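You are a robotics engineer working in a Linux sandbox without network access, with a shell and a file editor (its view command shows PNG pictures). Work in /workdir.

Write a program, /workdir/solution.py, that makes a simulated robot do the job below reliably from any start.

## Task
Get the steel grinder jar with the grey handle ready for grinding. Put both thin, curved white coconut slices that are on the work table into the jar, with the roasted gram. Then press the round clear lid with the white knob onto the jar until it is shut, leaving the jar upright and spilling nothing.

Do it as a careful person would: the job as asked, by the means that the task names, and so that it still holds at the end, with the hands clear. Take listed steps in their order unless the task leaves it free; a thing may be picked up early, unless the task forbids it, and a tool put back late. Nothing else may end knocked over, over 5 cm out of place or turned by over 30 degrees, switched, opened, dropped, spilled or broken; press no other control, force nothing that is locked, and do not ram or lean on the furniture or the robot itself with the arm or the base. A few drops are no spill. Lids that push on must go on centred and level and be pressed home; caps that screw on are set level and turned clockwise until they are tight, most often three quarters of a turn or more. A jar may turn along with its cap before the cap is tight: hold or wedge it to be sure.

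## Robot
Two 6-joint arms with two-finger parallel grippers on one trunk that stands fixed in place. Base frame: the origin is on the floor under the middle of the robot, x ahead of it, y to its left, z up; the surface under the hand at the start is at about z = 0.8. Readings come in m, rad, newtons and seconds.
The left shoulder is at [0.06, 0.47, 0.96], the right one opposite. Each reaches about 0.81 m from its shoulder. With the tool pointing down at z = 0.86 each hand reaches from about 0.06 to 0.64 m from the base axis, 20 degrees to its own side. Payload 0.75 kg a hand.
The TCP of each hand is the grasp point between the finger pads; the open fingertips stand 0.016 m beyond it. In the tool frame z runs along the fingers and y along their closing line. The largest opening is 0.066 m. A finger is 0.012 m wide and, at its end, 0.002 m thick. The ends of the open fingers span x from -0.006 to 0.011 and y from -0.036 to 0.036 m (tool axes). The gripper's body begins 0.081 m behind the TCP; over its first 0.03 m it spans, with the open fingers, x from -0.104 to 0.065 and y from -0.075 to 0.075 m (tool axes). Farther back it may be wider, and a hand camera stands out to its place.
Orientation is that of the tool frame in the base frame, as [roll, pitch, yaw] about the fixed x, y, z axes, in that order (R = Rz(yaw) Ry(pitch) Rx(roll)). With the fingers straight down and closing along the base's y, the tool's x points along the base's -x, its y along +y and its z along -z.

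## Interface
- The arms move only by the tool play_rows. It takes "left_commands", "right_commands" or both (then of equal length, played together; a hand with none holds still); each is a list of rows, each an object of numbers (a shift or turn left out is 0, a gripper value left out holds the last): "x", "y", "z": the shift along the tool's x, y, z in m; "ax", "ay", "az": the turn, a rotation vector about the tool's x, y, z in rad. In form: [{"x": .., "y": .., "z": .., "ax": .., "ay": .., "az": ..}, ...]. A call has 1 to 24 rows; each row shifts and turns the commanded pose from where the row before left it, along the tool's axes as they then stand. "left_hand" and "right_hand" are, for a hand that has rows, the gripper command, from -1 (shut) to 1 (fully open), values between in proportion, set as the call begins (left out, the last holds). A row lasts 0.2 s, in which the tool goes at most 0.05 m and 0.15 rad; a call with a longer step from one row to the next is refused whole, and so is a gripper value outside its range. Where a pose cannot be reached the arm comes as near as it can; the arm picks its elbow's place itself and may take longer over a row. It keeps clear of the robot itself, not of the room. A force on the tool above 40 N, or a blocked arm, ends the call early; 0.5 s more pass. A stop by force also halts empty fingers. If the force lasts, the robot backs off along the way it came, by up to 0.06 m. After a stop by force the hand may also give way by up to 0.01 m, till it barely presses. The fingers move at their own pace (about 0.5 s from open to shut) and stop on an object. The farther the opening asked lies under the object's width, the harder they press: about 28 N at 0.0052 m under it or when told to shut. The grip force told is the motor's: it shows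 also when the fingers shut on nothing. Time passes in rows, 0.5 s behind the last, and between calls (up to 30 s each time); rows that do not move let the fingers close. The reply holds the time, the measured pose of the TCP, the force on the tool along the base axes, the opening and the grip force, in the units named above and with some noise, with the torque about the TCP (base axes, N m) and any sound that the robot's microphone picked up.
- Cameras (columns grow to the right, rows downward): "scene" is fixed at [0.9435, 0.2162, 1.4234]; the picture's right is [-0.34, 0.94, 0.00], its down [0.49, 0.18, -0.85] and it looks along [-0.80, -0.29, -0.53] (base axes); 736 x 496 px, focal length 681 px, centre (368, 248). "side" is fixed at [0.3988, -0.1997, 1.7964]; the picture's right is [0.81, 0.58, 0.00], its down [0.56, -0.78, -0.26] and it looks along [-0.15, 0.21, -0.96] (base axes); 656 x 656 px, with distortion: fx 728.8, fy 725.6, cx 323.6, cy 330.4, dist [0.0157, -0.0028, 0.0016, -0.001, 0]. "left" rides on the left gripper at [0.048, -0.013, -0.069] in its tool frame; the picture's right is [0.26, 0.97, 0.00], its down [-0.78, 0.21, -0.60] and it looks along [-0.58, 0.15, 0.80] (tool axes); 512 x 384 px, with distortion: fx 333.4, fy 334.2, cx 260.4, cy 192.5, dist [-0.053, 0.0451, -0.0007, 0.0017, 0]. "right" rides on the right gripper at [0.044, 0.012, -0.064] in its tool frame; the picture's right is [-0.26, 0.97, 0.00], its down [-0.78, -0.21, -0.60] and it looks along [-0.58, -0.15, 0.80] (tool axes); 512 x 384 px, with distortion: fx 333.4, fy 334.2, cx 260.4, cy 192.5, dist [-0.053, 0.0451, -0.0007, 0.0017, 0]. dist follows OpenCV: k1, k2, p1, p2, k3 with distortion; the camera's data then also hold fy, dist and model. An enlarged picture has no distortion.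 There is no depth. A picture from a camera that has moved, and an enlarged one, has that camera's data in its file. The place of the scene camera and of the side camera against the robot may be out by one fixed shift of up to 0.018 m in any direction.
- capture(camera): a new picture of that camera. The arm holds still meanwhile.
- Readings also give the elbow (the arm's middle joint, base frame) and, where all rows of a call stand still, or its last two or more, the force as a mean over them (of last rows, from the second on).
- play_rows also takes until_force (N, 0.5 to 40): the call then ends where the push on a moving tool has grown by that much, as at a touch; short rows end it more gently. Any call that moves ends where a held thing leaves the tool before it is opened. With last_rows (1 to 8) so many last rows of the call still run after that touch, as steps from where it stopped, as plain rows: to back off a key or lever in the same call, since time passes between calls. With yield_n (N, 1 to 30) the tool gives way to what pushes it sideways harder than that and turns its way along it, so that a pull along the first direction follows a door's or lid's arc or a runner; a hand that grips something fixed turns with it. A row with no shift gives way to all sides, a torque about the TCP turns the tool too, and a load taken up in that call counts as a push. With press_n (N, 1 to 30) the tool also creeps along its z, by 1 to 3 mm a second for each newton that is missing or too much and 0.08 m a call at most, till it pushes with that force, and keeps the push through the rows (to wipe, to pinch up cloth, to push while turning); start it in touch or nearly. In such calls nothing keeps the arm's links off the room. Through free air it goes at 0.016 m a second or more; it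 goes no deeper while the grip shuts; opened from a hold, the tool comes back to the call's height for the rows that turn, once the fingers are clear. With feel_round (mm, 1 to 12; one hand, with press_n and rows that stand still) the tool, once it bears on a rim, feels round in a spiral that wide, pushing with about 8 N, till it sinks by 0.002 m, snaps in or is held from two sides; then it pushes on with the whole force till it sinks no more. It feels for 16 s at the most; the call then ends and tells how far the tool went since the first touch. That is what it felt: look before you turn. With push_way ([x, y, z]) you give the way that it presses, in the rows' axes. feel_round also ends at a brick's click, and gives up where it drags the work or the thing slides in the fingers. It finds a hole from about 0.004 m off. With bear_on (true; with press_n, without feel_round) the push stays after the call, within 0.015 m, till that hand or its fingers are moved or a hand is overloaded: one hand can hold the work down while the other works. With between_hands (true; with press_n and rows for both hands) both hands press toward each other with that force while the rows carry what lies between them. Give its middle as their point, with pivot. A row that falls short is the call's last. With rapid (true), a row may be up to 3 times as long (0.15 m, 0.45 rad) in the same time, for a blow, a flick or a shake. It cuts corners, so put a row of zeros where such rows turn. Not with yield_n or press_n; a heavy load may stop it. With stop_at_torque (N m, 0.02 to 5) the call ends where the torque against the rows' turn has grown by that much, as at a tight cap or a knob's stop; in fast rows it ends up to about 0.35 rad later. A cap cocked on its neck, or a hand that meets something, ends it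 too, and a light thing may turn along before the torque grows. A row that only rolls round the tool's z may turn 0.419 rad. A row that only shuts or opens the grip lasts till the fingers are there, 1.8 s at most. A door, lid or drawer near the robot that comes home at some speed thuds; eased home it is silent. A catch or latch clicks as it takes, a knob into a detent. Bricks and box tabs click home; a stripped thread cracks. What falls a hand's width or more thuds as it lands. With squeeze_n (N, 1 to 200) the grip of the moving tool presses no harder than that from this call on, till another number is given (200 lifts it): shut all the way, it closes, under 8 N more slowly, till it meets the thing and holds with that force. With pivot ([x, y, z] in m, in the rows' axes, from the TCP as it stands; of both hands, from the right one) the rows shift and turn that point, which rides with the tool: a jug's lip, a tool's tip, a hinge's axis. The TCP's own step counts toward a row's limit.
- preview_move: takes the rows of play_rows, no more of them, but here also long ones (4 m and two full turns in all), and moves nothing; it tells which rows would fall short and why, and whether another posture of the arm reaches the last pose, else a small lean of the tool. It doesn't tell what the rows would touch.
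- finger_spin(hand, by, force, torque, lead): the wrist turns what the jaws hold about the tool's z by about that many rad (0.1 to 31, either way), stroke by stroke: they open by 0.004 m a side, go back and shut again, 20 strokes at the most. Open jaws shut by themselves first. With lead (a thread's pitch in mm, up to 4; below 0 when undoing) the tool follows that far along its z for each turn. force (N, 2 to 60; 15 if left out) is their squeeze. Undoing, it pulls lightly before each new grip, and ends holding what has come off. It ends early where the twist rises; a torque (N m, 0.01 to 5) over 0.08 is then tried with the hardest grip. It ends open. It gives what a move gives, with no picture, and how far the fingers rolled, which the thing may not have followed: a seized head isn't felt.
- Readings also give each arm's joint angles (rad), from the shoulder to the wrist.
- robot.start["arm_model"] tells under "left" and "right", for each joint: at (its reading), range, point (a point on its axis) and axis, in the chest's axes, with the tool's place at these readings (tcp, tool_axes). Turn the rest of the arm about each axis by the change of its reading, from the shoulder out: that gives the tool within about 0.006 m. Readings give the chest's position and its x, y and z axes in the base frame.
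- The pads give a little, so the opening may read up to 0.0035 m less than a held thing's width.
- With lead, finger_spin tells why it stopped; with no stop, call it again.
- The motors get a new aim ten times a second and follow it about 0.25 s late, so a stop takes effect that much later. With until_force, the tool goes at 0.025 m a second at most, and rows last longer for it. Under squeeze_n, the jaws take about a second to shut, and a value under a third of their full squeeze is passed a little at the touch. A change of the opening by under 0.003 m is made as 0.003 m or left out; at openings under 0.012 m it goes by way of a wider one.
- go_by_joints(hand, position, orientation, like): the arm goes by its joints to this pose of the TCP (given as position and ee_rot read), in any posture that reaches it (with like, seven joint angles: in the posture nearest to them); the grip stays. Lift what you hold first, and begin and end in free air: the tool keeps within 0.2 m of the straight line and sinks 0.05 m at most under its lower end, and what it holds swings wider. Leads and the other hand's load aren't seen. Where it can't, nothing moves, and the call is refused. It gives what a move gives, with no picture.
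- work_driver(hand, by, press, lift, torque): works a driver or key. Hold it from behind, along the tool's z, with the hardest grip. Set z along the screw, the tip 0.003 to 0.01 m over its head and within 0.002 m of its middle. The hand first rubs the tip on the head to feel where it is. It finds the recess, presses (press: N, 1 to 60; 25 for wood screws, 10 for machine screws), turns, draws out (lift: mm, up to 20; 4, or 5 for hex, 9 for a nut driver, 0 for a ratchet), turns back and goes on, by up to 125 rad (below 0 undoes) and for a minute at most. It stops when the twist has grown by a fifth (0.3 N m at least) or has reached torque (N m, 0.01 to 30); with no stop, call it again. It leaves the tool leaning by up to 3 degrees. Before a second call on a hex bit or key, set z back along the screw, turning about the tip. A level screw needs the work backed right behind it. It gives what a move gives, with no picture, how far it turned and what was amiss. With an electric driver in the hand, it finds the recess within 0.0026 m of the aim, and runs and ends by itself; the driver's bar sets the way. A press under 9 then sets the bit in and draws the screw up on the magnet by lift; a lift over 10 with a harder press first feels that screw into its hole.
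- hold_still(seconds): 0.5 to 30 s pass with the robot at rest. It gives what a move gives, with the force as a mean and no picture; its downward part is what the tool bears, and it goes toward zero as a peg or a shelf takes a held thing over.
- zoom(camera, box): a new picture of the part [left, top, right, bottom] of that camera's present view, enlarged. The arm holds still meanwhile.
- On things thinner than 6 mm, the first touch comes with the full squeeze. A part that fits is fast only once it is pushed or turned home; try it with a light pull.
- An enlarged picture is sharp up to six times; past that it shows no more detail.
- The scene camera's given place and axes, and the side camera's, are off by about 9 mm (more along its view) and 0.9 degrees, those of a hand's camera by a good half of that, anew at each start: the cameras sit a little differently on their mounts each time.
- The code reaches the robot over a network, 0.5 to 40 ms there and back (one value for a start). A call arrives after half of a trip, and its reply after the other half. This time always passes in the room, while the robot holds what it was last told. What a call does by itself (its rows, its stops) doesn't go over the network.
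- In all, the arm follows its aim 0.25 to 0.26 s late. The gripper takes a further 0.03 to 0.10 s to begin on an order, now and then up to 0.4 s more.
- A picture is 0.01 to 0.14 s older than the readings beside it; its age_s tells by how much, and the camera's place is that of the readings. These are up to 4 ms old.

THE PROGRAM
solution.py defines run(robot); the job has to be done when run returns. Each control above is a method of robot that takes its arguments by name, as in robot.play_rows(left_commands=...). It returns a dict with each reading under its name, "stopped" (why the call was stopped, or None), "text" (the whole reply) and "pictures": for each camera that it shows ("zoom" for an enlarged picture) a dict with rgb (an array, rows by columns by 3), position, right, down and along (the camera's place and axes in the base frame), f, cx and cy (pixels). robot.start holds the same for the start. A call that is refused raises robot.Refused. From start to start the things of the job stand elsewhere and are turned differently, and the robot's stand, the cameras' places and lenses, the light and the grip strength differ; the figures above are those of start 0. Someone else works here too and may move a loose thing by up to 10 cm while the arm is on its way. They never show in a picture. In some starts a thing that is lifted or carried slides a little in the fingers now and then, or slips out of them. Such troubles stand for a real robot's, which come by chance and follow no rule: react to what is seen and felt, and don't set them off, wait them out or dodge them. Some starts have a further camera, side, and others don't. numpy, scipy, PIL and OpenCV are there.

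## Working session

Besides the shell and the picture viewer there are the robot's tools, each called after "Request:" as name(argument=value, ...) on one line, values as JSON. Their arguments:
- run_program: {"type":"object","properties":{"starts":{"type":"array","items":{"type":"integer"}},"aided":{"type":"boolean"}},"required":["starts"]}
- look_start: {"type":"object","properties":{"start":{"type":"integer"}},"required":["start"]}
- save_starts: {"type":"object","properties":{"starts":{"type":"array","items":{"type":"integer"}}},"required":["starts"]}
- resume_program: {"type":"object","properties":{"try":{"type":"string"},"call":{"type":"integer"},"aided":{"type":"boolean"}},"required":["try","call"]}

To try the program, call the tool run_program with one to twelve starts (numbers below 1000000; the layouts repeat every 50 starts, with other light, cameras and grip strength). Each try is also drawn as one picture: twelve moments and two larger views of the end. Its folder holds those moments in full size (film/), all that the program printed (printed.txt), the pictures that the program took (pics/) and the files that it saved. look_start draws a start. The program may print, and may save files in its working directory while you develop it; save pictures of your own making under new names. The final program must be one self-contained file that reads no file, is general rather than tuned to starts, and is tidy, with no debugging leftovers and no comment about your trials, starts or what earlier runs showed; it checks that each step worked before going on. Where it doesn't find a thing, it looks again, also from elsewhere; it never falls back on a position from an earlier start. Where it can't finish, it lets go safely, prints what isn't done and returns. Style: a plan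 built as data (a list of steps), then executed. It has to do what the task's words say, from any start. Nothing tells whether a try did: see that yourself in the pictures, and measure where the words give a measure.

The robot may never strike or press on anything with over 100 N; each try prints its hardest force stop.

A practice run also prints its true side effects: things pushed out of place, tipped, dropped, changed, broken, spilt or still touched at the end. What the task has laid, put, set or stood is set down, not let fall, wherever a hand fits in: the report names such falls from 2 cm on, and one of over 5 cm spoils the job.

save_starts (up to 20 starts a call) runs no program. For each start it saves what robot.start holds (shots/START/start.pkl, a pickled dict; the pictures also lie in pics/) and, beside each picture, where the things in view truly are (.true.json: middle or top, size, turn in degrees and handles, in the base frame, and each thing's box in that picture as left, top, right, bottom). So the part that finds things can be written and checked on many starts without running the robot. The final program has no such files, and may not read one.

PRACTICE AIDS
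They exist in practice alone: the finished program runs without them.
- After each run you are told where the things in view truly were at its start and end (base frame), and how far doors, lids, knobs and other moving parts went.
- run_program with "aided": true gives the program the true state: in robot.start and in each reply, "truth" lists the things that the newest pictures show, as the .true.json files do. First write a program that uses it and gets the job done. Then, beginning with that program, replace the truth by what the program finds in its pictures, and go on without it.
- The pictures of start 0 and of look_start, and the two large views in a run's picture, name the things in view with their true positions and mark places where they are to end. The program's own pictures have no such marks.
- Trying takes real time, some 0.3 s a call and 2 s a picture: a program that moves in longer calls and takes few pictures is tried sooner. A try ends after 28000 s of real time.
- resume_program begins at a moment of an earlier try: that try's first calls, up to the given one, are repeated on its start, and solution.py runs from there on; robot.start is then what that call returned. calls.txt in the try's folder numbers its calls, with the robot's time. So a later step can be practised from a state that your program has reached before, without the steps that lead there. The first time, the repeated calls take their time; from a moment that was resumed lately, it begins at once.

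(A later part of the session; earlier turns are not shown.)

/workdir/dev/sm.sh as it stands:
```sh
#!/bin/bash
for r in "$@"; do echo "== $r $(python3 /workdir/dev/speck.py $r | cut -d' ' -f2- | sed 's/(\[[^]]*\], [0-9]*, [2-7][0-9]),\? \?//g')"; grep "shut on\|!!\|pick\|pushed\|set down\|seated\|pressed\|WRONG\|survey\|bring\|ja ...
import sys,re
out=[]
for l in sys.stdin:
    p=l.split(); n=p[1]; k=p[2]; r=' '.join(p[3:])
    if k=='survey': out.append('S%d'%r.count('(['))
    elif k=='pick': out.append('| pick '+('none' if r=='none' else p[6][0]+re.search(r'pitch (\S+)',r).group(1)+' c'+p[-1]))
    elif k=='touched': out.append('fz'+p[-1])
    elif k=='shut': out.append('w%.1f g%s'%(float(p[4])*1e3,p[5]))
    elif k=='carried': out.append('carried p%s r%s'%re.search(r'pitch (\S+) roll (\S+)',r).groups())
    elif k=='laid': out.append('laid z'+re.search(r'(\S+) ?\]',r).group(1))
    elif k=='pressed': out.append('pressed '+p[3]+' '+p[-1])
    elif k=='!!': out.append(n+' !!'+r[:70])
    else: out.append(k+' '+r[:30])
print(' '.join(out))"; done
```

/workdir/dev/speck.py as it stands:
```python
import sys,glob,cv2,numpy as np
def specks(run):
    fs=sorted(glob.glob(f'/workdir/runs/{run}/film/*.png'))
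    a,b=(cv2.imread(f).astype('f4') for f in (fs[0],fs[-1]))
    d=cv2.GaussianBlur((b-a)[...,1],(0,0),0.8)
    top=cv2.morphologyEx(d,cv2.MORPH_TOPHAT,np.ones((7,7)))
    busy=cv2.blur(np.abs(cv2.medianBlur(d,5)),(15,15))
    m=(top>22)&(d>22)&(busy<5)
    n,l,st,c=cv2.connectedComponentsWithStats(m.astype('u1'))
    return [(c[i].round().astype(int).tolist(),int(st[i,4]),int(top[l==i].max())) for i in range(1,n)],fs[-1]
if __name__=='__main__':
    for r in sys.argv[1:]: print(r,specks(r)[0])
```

```bash
cd /workdir; dev/sm.sh 046_start{0,1,4,5,9,14,16,19,24,27} | cut -c1-1800; tail -5 runs/046_start5/printed.txt runs/046_start9/printed.txt; tail -3 runs/046_start5/log.txt runs/046_start9/log.txt | cut -c1-200
```

```text
== 046_start0 []
S2 | pick r0 c0.8 fz6.14 w43.7 g4.1 carried p10 r0 laid z85.6 | pick r0 c0.3 fz4.72 #106 !!pinch the right arm was stopped in row 1 (right hand): the held thing  S1 | pick r0 c0.4 fz3.71 w50.3 g5.0 carried p10 r0 laid z91. | pick l0 c0.0 bring 0.4s True seated True pressed True 0.3]
== 046_start1 []
S2 | pick r10 c2.7 fz3.04 w50.4 g5.0 carried p10 r0 set down S2 | pick r0 c0.6 fz5.93 w42.4 g4.7 carried p0 r0 set down S2 | pick r0 c0.7 fz3.54 w42.4 g5.5 carried p0 r0 set down S2 | pick r0 c0.7 fz5.49 w42.4 g4.7 carried p0 r0 set down S2 | pick r0 c0.7 fz3.27 w42.4 g5.3 carried p-30 r0 laid z96.2 | pick r0 c0.6 fz4.28 w50.4 g4.9 carried p0 r0 set down S1 | pick r0 c0.6 fz5.12 w50.0 g5.6 carried p0 r0 set down S1 | pick r0 c0.6 fz5.13 w50.0 g5.6 carried p0 r0 set down S1 | pick r0 c0.6 fz5.13 w50.0 g5.7 carried p0 r0 set down S1 | pick r0 c0.6 fz4.07 w50.4 g5.2 carried p0 r0 set down S1 | pick r0 c0.6 fz5.58 w50.4 g4.4 carried p0 r0 set down S1 | pick r0 c0.6 fz3.62 w50.0 g5.7 carried p0 r0 set down S1 | pick r0 c0.6 fz4.04 w49.6 g6.0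 carried p0 r0 set down S1 | pick r0 c0.6 fz4.94 w50.4 g6.0 carried p0 r0 set down S1 | pick r0 c0.6 fz4.7 w49.6 g6.0 carried p0 r0 set down S1 | pick r0 c0.6 fz3.7 w49.6 g5.8 carried p0 r0 set down S1 | pick r0 c0.6 fz3.16 w49.6 g6.1 carried p0 r0 set down S1 | pick r0 c0.6 fz5.35 w50.0 g5.9 carried p0 r0 set down S1 | pick r0 c0.6 fz4.03 w49.6 g6.0 carried p0 r0 set down
== 046_start4 []
S2 | pick none fz4.23 pushed  S2 | pick r0 c1.8 fz4.99 w42.8 g5.0 #145 !!carry the right arm was stopped in row 7 (right hand): the held thing  S2 | pick r0 c0.1 fz4.66 w42.3 g4.9 #216 !!carry the right arm was stopped in row 12 (right hand): the held thing S2 | pick r0 c0.4 fz4.69 w42.6 g4.7 #288 !!carry the right arm was stopped in row 9 (right hand): the held thing  S2 | pick r10 c2.4 fz6.33 #355 !!pinch the fingers have missed the slice S2 | pick r10 c2.5 fz3.62 w42.0 g5.7 carried p0 r0 laid z83.7 | pick r0 c0.2 fz4.43 w49.8 g6.6 #468 !!carry the right arm was stopped in row 10 (right hand): the held thing S1 | pick r0 c0.4 fz3.23 w50.3 g5.8 carried p10 r0 #557 !!lay_slice the right arm was stopped in row 8 (right hand): the held th S0 | pick l0 c0.0 bring 0.4s True seated True pressed True -5.8]
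== 046_start5 []
S2 | pick r0 c0.4 fz5.01 w42.1 g6.8 carried p30 r0 #72 !!lay_slice the right arm was stopped in row 10 (right hand): the held t S2 | pick r0 c0.4 fz5.02 w42.3 g6.5 #144 !!carry the right arm was stopped in row 21 (right hand): the held thing S2 | pick r0 c0.8 fz4.16 w41.9 g6.0 #217 !!carry the right arm was stopped in row 24 (right hand): the held thing S2 | pick r10 c3.0 fz6.82 w49.7 g3.2 #287 !!lift it has slipped in the fingers S2 | pick r10 c4.7 fz3.36 w41.9 g5.8 carried p30 r0 #366 !!lay_slice the right arm was stopped in row 13 (right hand): the held t S2 | pick r10 c2.7 fz4.82 w50.4 g4.6 carried p10 r0 set down S2 | pick r0 c0.6 fz5.23 w50.2 g4.3 carried p0 r0 set down
== 046_start9 []
S2 | pick r0 c0.1 fz6.03 w42.9 g4.8 carried p30 r0 laid z95.2 | pick r0 c0.4 fz4.01 w50.2 g6.2 carried p0 r0 set down S1 | pick r0 c0.3 fz3.17 w50.2 g4.9 carried p0 r0 set down S1 | pick r0 c0.3 fz4.38 w50.5 g5.7 carried p0 r0 set down S1 | pick r0 c0.3 fz4.95 w53.6 g4.4 carried p0 r0 set down S1 | pick r0 c0.3 fz4.43 w50.5 g4.4 carried p0 r0 set down S1 | pick r0 c0.3 fz6.37 w49.8 g8.0 #564 !!lift the right arm was stopped in row 4 (right hand): the held thing l
== 046_start14 []
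S2 | pick r0 c0.2 fz5.46 w42.4 g6.1 carried p10 r0 laid z91.3 | pick none fz4.31 pushed  S1 | pick r10 c2.8 fz6.43 w50.4 g6.3 #192 !!carry the right arm was stopped in row 14 (right hand): the held thing S1 | pick r0 c0.9 fz4.21 w49.6 g6.2 #270 !!carry the right arm was stopped in row 12 (right hand): the held thing S1 | pick r0 c0.5 fz6.05 w50.4 g6.8 #348 !!carry the right arm was stopped in row 20 (right hand): the held thing S1 | pick r10 c5.1 fz3.56 w50.0 g6.3 carried p0 r10 laid z97.8 | pick l-20 c1.1 bring 0.5s True #478 !!seat_lid the left arm cannot reach [ 0.421 -0.02 0.966] bring 0.5s True #486 !!seat_lid the left arm cannot reach [ 0.421 -0.02 0.966] bring 0.6s True #494 !!seat_lid the left arm cannot reach [ 0.421 -0.019 0.966] bring 0.6s True #502 !!seat_lid the left arm cannot reach [ 0.421 -0.02 0.966] bring 1.1s True #510 !!seat_lid the left arm cannot reach [ 0.421 -0.02 0.966] carried p-20 r0 set down S0 | pick r-10 c0.5 bring 0.4s True seated True pressed True 5.8]
== 046_start16 []
S2 | pick r0 c2.6 fz5.18 w42.2 g6.2 carried p-20 r0 laid z91.4 | pick none fz3.44 pushed  S1 | pick r10 c2.9 fz5.82 w49.5 g6.4 carried p10 r10 laid z98.4 | pick l0 c0.0 bring 0.3s True seated False jar False [273.5 61. ] bring 1.3s True seated True pressed True -2.7]
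== 046_start19 []
S2 | pick r0 c0.4 fz6.56 w42.3 g6.1 carried p30 r0 laid z94. | pick r10 c2.5 fz3.96 w51.0 g5.2 carried p10 r0 set down S1 | pick r0 c0.4 fz5.28 w49.8 g4.8 carried p0 r0 set down S1 | pick r0 c0.7 fz3.38 w49.6 g7.3 carried p0 r0 set down S1 | pick r0 c0.5 fz5.12 w49.6 g7.0 carried p0 r0 set down S1 | pick r0 c0.5 fz4.3 w50.1 g4.4 carried p0 r0 set down S1 | pick r0 c0.5 fz3.28 w49.6 g7.8 carried p0 r0 set down S1 | pick r0 c0.5 fz3.28 w50.4 g4.6 carried p0 r0 set down S1 | pick r0 c0.5 fz6.03 w49.8 g7.2 carried p0 r0 set down S1 | pick r0 c0.5 fz3.94 w50.4 g5.0 carried p0 r0 set down S1 | pick r0 c0.5 fz6.51 w50.7 g5.0 carried p0 r0 set down S1 | pick r0 c0.5 fz3.21 w50.1 g4.9 carried p0 r0 set down S1 | pick r0 c0.5 fz5.26 w50.1 g4.8 carried p0 r0 set down S1 | pick r0 c0.5 fz6.32 w50.7 g4.2 carried p0 r0 set down S1 | pick r0 c0.5 fz4.8 w49.8 g7.9 carried p0 r0 set down
== 046_start24 []
S2 | pick none fz3.71 pushed  S2 | pick r0 c1.1 fz3.89 w42.1 g6.6 carried p0 r0 laid z82.7 in jar: seen 2 true 1 WRONG | pick r0 c0.5 fz3.62 w49.5 g6.4 carried p0 r0 laid z89.1 in jar: seen 3 true 2 WRONG | pick l-10 c0.5 bring 0.3s True seated True pressed True 0.6]
== 046_start27 []
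S2 | pick r0 c0.1 fz5.68 w42.3 g6.0 carried p20 r0 laid z93.4 | pick r0 c1.1 fz3.75 w50.1 g6.8 carried p0 r0 set down S1 | pick r0 c0.0 fz4.2 w49.6 g7.1 #196 !!carry the right arm was stopped in row 3 (right hand): the held thing  #196 !!set_down the right arm was stopped in row 3 (right hand): the held thi S1 | pick r0 c0.2 fz3.67 w49.8 g7.0 carried p0 r0 set down S1 | pick r0 c0.2 fz4.88 w51.0 g5.7 carried p0 r0 set down S1 | pick r0 c0.2 fz4.45 w51.0 g6.1 carried p0 r0 set down S1 | pick r0 c0.2 fz4.77 w50.1 g4.9 carried p0 r0 set down S1 | pick r0 c0.2 fz3.72 w49.3 g7.8 carried p0 r0 set down S1 | pick r0 c0.2 fz6.93 w50.7 g5.9 carried p0 r0 set down S1 | pick r0 c0.2 fz4.82 w50.1 g4.9 carried p0 r0 set down S1 | pick r0 c0.2 fz3.51 w49.6 g7.4 carried p0 r0 set down S1 | pick r0 c0.2 fz6.0 w51.5 g6.2 carried p0 r0 set down S1 | pick r0 c0.2 fz3.04 w49.6 g6.7 carried p0 r0 set down S1 | pick r0 c0.2 fz5.52 w49.8 g6.7 carried p0 r0 set down S1 | pick r0 c0.2 fz6.39 fz6.34 w50.4 g6.1 carried p0 r0 set downtail: option used in invalid context -- 5
tail: option used in invalid context -- 3
```

```bash
cd /workdir; for s in 5 9; do tail -n 4 runs/046_start$s/printed.txt; tail -n 3 runs/046_start$s/log.txt | cut -c1-200; done; free -m; df -h . | tail -n 1; du -sh runs
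```

```text
put the first slice into the jar: the right arm was stopped in row 21 (right hand): the held thing left the tool; the commanded pose is now the measured one
put the first slice into the jar: the right arm was stopped in row 24 (right hand): the held thing left the tool; the commanded pose is now the measured one
put the first slice into the jar: it has slipped in the fingers
put the first slice into the jar: the right arm was stopped in row 13 (right hand): the held thing left the tool; the commanded pose is now the measured one
1290.7 #566 look 127 right  touch [-0.7 -0.   0.5  0.4  0.8  0.5]
1296.5 #567      r [ 499.7 -220.1 1017.4] F [-17.5 -11.8  -9. ] w 0.0661 g 0.0  
1297.2 #568      r [ 500.1 -220.2 1018. ] F [-18.92 -11.77  -8.15] w 0.0661 g 0.1  
put the second slice into the jar: the right arm was stopped in row 4 (right hand): the held thing left the tool; the commanded pose is now the measured one
1279.4 #596 look 138 right  touch [ 0.8 -0.4 -0.7 -0.7  0.9  0. ]
1285.1 #597      r [ 341.6 -284.9 1074.4] F [14.  10.3  7.6] w 0.0661 g 0.3  
1288.2 #598      r [ 379.5 -360.5 1080.3] F [8.9 4.7 2.7] w 0.0661 g 0.1  
               total        used        free      shared  buff/cache   available
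Mem:            3984         365        3389          13         468        3619
Swap:              0           0           0
/dev/vda        252G   14G   68G  18% /
12G	runs
```

```bash
cd /workdir; dmesg 2>/dev/null | tail -n 3; ls runs | tr '\n' ' '; echo; ls runs/041_start*/ | head -20; cat dev/e18.py; cat dev/e19.py
```

```text
003_start0 004_start0 004_start4 005_start0 005_start4 006_start0 006_start1 006_start2 006_start3 007_start2 008_start2 009_start2 010_start0 011_start0 012_start0 013_start0 014_start0 015_start0 016_start0 017_start0 018_start0 019_start0 019_start2 020_start0 021_start0 022_start0 023_start0 024_start0 025_start0 026_start0 027_start0 028_start0 029_start1 029_start5 030_start1 031_start4 031_start5 031_start7 032_start0 032_start11 032_start12 032_start13 032_start18 032_start3 032_start5 032_start6 032_start8 032_start9 033_start0 033_start10 033_start11 033_start12 033_start13 033_start14 033_start18 033_start3 033_start5 033_start6 033_start8 033_start9 034_start0 034_start11 034_start12 034_start13 034_start18 034_start3 034_start5 034_start6 034_start8 034_start9 035_start0 035_start11 035_start13 035_start18 035_start3 035_start6 035_start8 035_start9 036_start10 036_start12 036_start16 036_start19 036_start20 036_start21 036_start24 036_start9 037_start14 037_start15 037_start17 037_start2 037_start22 037_start23 037_start25 037_start27 037_start29 037_start5 038_start14 038_start2 038_start25 038_start27 038_start5 038_start9 039_start14 039_start27 039_start5 039_start9 040_start14 040_start27 040_start5 040_start9 041_start20 041_start23 041_start27 041_start9 042_start12 042_start20 042_start27 042_start9 043_start10 043_start12 043_start2 043_start20 043_start24 043_start27 044_start20 045_start12 045_start20 045_start24 045_start27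 046_start0 046_start1 046_start14 046_start16 046_start19 046_start24 046_start27 046_start4 046_start5 046_start9 
runs/041_start20/:
calls.txt
film
film.png
log.txt
pics
printed.txt
res.jsonl
solution.py
views.pkl

runs/041_start23/:
calls.txt
film
film.png
log.txt
pics
printed.txt
res.jsonl
solution.py

import random, json
def _tr(name):
    return [v for k,v in _ST['last'].items() if k.startswith(name)][0]
_OUT=open('res.jsonl','w')
def _exp(robot):
    job=Job(robot); rnd=random.Random(int(robot.start['left_position'][0]*1e6)+2)
    job.survey()
    for i,arc in enumerate(job.slices):
        name='coconut slice0.05' if arc.radius>0.027 else 'coconut slice0.04'
        arm,g=job.choose_pick([replace(g,opening=0.044) for g in slice_grasps(arc)],lambda g:(),job.lid)
        if arm is None: continue
        job.other(arm).park(); arm.rise(); arm.grip(g.opening); arm.travel(g.pose); way=arm.way_up(g.pose)
        arm.move(way[3],0.02); arm.move(arm.raised(g.pose,0.028),0.02); job.look(arm)
        t0=_ST['t']; c0=_tr(name)[0]
        while _ST['t']<t0+330:
            P=shifted(g.pose,np.r_[(_tr(name)[0]-c0)[:2],-0.002])
            try: left=arm.touch_down(P)
            except Trouble as e: print('lower',str(e)[:80]); arm.move(arm.raised(g.pose,0.012),0.012); continue
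            z=P[2,3]+left
            for rep in range(3):
                sq,start=rnd.choice(_CASES)
                R=dict(n=_ST['n'],kind=name[-1],sq=sq,start=start,rep=rep,left=left)
                try:
                    arm.grip(start); R['fz']=arm.force[2]; R['w0']=arm.opening; R['z0']=arm.pose[2,3]-z; t=_ST['t']
                    arm.grip(0.0,sq); R['dt']=_ST['t']-t; R['w1'],R['g1']=arm.opening,arm.squeeze
                    if arm.opening>0.012: arm.play([arm.command]*5)
                except Trouble as e: R['err']='force' if 'limit' in str(e) else 'left'
                R.update(w=arm.opening,g=arm.squeeze,z1=arm.pose[2,3]-z,tilt=_tr(name)[1])
                print(json.dumps(R),file=_OUT,flush=True)
                if 'err' in R: break
            try: arm.grip(0.03)
            except Trouble: pass
            arm.move(arm.raised(g.pose,0.012),0.012)
            if apart(_tr(name)[0],c0)>0.012: break
        arm.rise()
_CASES=[(7.5,0.028),(7.5,0.035),(7.5,0.044),(10,0.035),(10,0.044),(5,0.035)]
_run=_exp
_KEEP=False

import random, json
def _tr(name):
    return [v for k,v in _ST['last'].items() if k.startswith(name)][0]
_OUT=open('res.jsonl','w')
def _exp(robot):
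    job=Job(robot); rnd=random.Random(int(robot.start['left_position'][0]*1e6)+2)
    job.survey()
    for i,arc in enumerate(job.slices):
        name='coconut slice0.05' if arc.radius>0.027 else 'coconut slice0.04'
        arm,g=job.choose_pick([replace(g,opening=0.022) for g in slice_grasps(arc)],lambda g:(),job.lid)
        if arm is None: continue
        job.other(arm).park(); arm.rise(); arm.grip(g.opening); arm.travel(g.pose); way=arm.way_up(g.pose)
        arm.move(way[3],0.02); arm.move(arm.raised(g.pose,0.028),0.02); job.look(arm)
        t0=_ST['t']; c0=_tr(name)[0]
        while _ST['t']<t0+330:
            P=shifted(g.pose,np.r_[(_tr(name)[0]-c0)[:2],-0.002])
            try: left=arm.touch_down(P)
            except Trouble as e: print('lower',str(e)[:80]); arm.move(arm.raised(g.pose,0.012),0.012); continue
            z=P[2,3]+left
            for rep in range(3):
                sq,c=rnd.choice(_CASES); start=0.022
                R=dict(n=_ST['n'],kind=name[-1],sq=sq,c=c,rep=rep,left=left)
                try:
                    arm.grip(start); R['fz']=arm.force[2]; R['w0']=arm.opening; R['z0']=arm.pose[2,3]-z; t=_ST['t']
                    arm.grip(c,sq); R['dt']=_ST['t']-t; R['w1'],R['g1']=arm.opening,arm.squeeze
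                    if arm.opening>0.012: arm.play([arm.command]*5)
                except Trouble as e: R['err']='force' if 'limit' in str(e) else 'left'
                R.update(w=arm.opening,g=arm.squeeze,z1=arm.pose[2,3]-z,tilt=_tr(name)[1])
                print(json.dumps(R),file=_OUT,flush=True)
                if 'err' in R: break
            try: arm.grip(0.022)
            except Trouble: pass
            arm.move(arm.raised(g.pose,0.012),0.012)
            if apart(_tr(name)[0],c0)>0.02: break
        arm.rise()
_CASES=[(7.5,0.0063),(7.5,0.0071),(7.5,0.008),(4,0.0063),(4,0.0071),(11,0.0071)]
_run=_exp
_KEEP=False
```

```bash
cd /workdir; for r in runs/036* runs/037*; do echo $r $(grep "shut on" $r/log.txt | awk '{printf "w%.1f/g%s ", $5*1000,$6}'); done; for r in runs/035* runs/041* runs/042*; do echo == $r; head -c 1500 $r/printed.txt; done
```

```text
runs/036_start10 w8.7/g8.8 w8.4/g6.6
runs/036_start12 w8.9/g12.8 w7.6/g7.0
runs/036_start16 w9.2/g9.0 w5.9/g5.6 w6.2/g6.7
runs/036_start19 w8.7/g13.5 w7.3/g5.0
runs/036_start20 w9.6/g6.1 w6.3/g26.6
runs/036_start21 w8.5/g14.2 w7.5/g11.0
runs/036_start24 w8.2/g7.6 w9.0/g8.7 w6.2/g19.1
runs/036_start9 w8.7/g14.8 w6.5/g20.4
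runs/037_start14 w8.8/g9.5 w8.8/g10.7 w8.4/g12.2 w6.0/g7.5
runs/037_start15 w9.4/g5.3 w7.4/g18.8
runs/037_start17 w5.4/g9.3 w9.0/g10.6 w7.0/g4.6 w7.0/g7.1 w6.4/g6.7
runs/037_start2 w6.0/g12.4 w6.3/g26.3
runs/037_start22 w9.1/g9.7 w9.5/g8.4 w7.3/g14.9
runs/037_start23 w8.9/g13.3 w6.0/g21.1
runs/037_start25 w9.9/g7.2 w5.8/g6.8 w6.1/g7.9 w7.4/g12.1 w7.4/g6.8 w6.1/g8.2 w6.1/g8.0
runs/037_start27 w8.1/g12.5 w6.2/g20.0
runs/037_start29 w6.4/g12.5 w8.3/g16.3
runs/037_start5 w9.0/g7.2 w8.5/g16.0 w7.0/g8.2 w5.8/g8.9
== runs/035_start0
== runs/035_start11
== runs/035_start13
== runs/035_start18
== runs/035_start3
== runs/035_start6
Traceback (most recent call last):
  File "solution.py", line 1517, in run
    try: _run(robot)
         ~~~~^^^^^^^
  File "solution.py", line 1565, in _exp
    arm.move(arm.raised(g.pose,0.012),0.012)
    ~~~~~~~~^^^^^^^^^^^^^^^^^^^^^^^^^^^^^^^^
  File "solution.py", line 352, in move
    self.drive(joints, pace)
    ~~~~~~~~~~^^^^^^^^^^^^^^
  File "solution.py", line 341, in drive
    self.play(poses + [end])
    ~~~~~~~~~^^^^^^^^^^^^^^^
  File "solution.py", line 320, in play
    raise Trouble(f"the {self.name} arm was {reply['stopped']}")
<run_path>.Trouble: the right arm was stopped in row 6 (right hand): the force on the tool passed its limit at 40 N (the readings are from after the stop); the commanded pose is now the measured one
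== runs/035_start8
== runs/035_start9
== runs/041_start20
== runs/041_start23
lower the left arm was stopped in row 2 (left hand): the force on the tool passed its 
== runs/041_start27
== runs/041_start9
== runs/042_start12
== runs/042_start20
== runs/042_start27
== runs/042_start9
```

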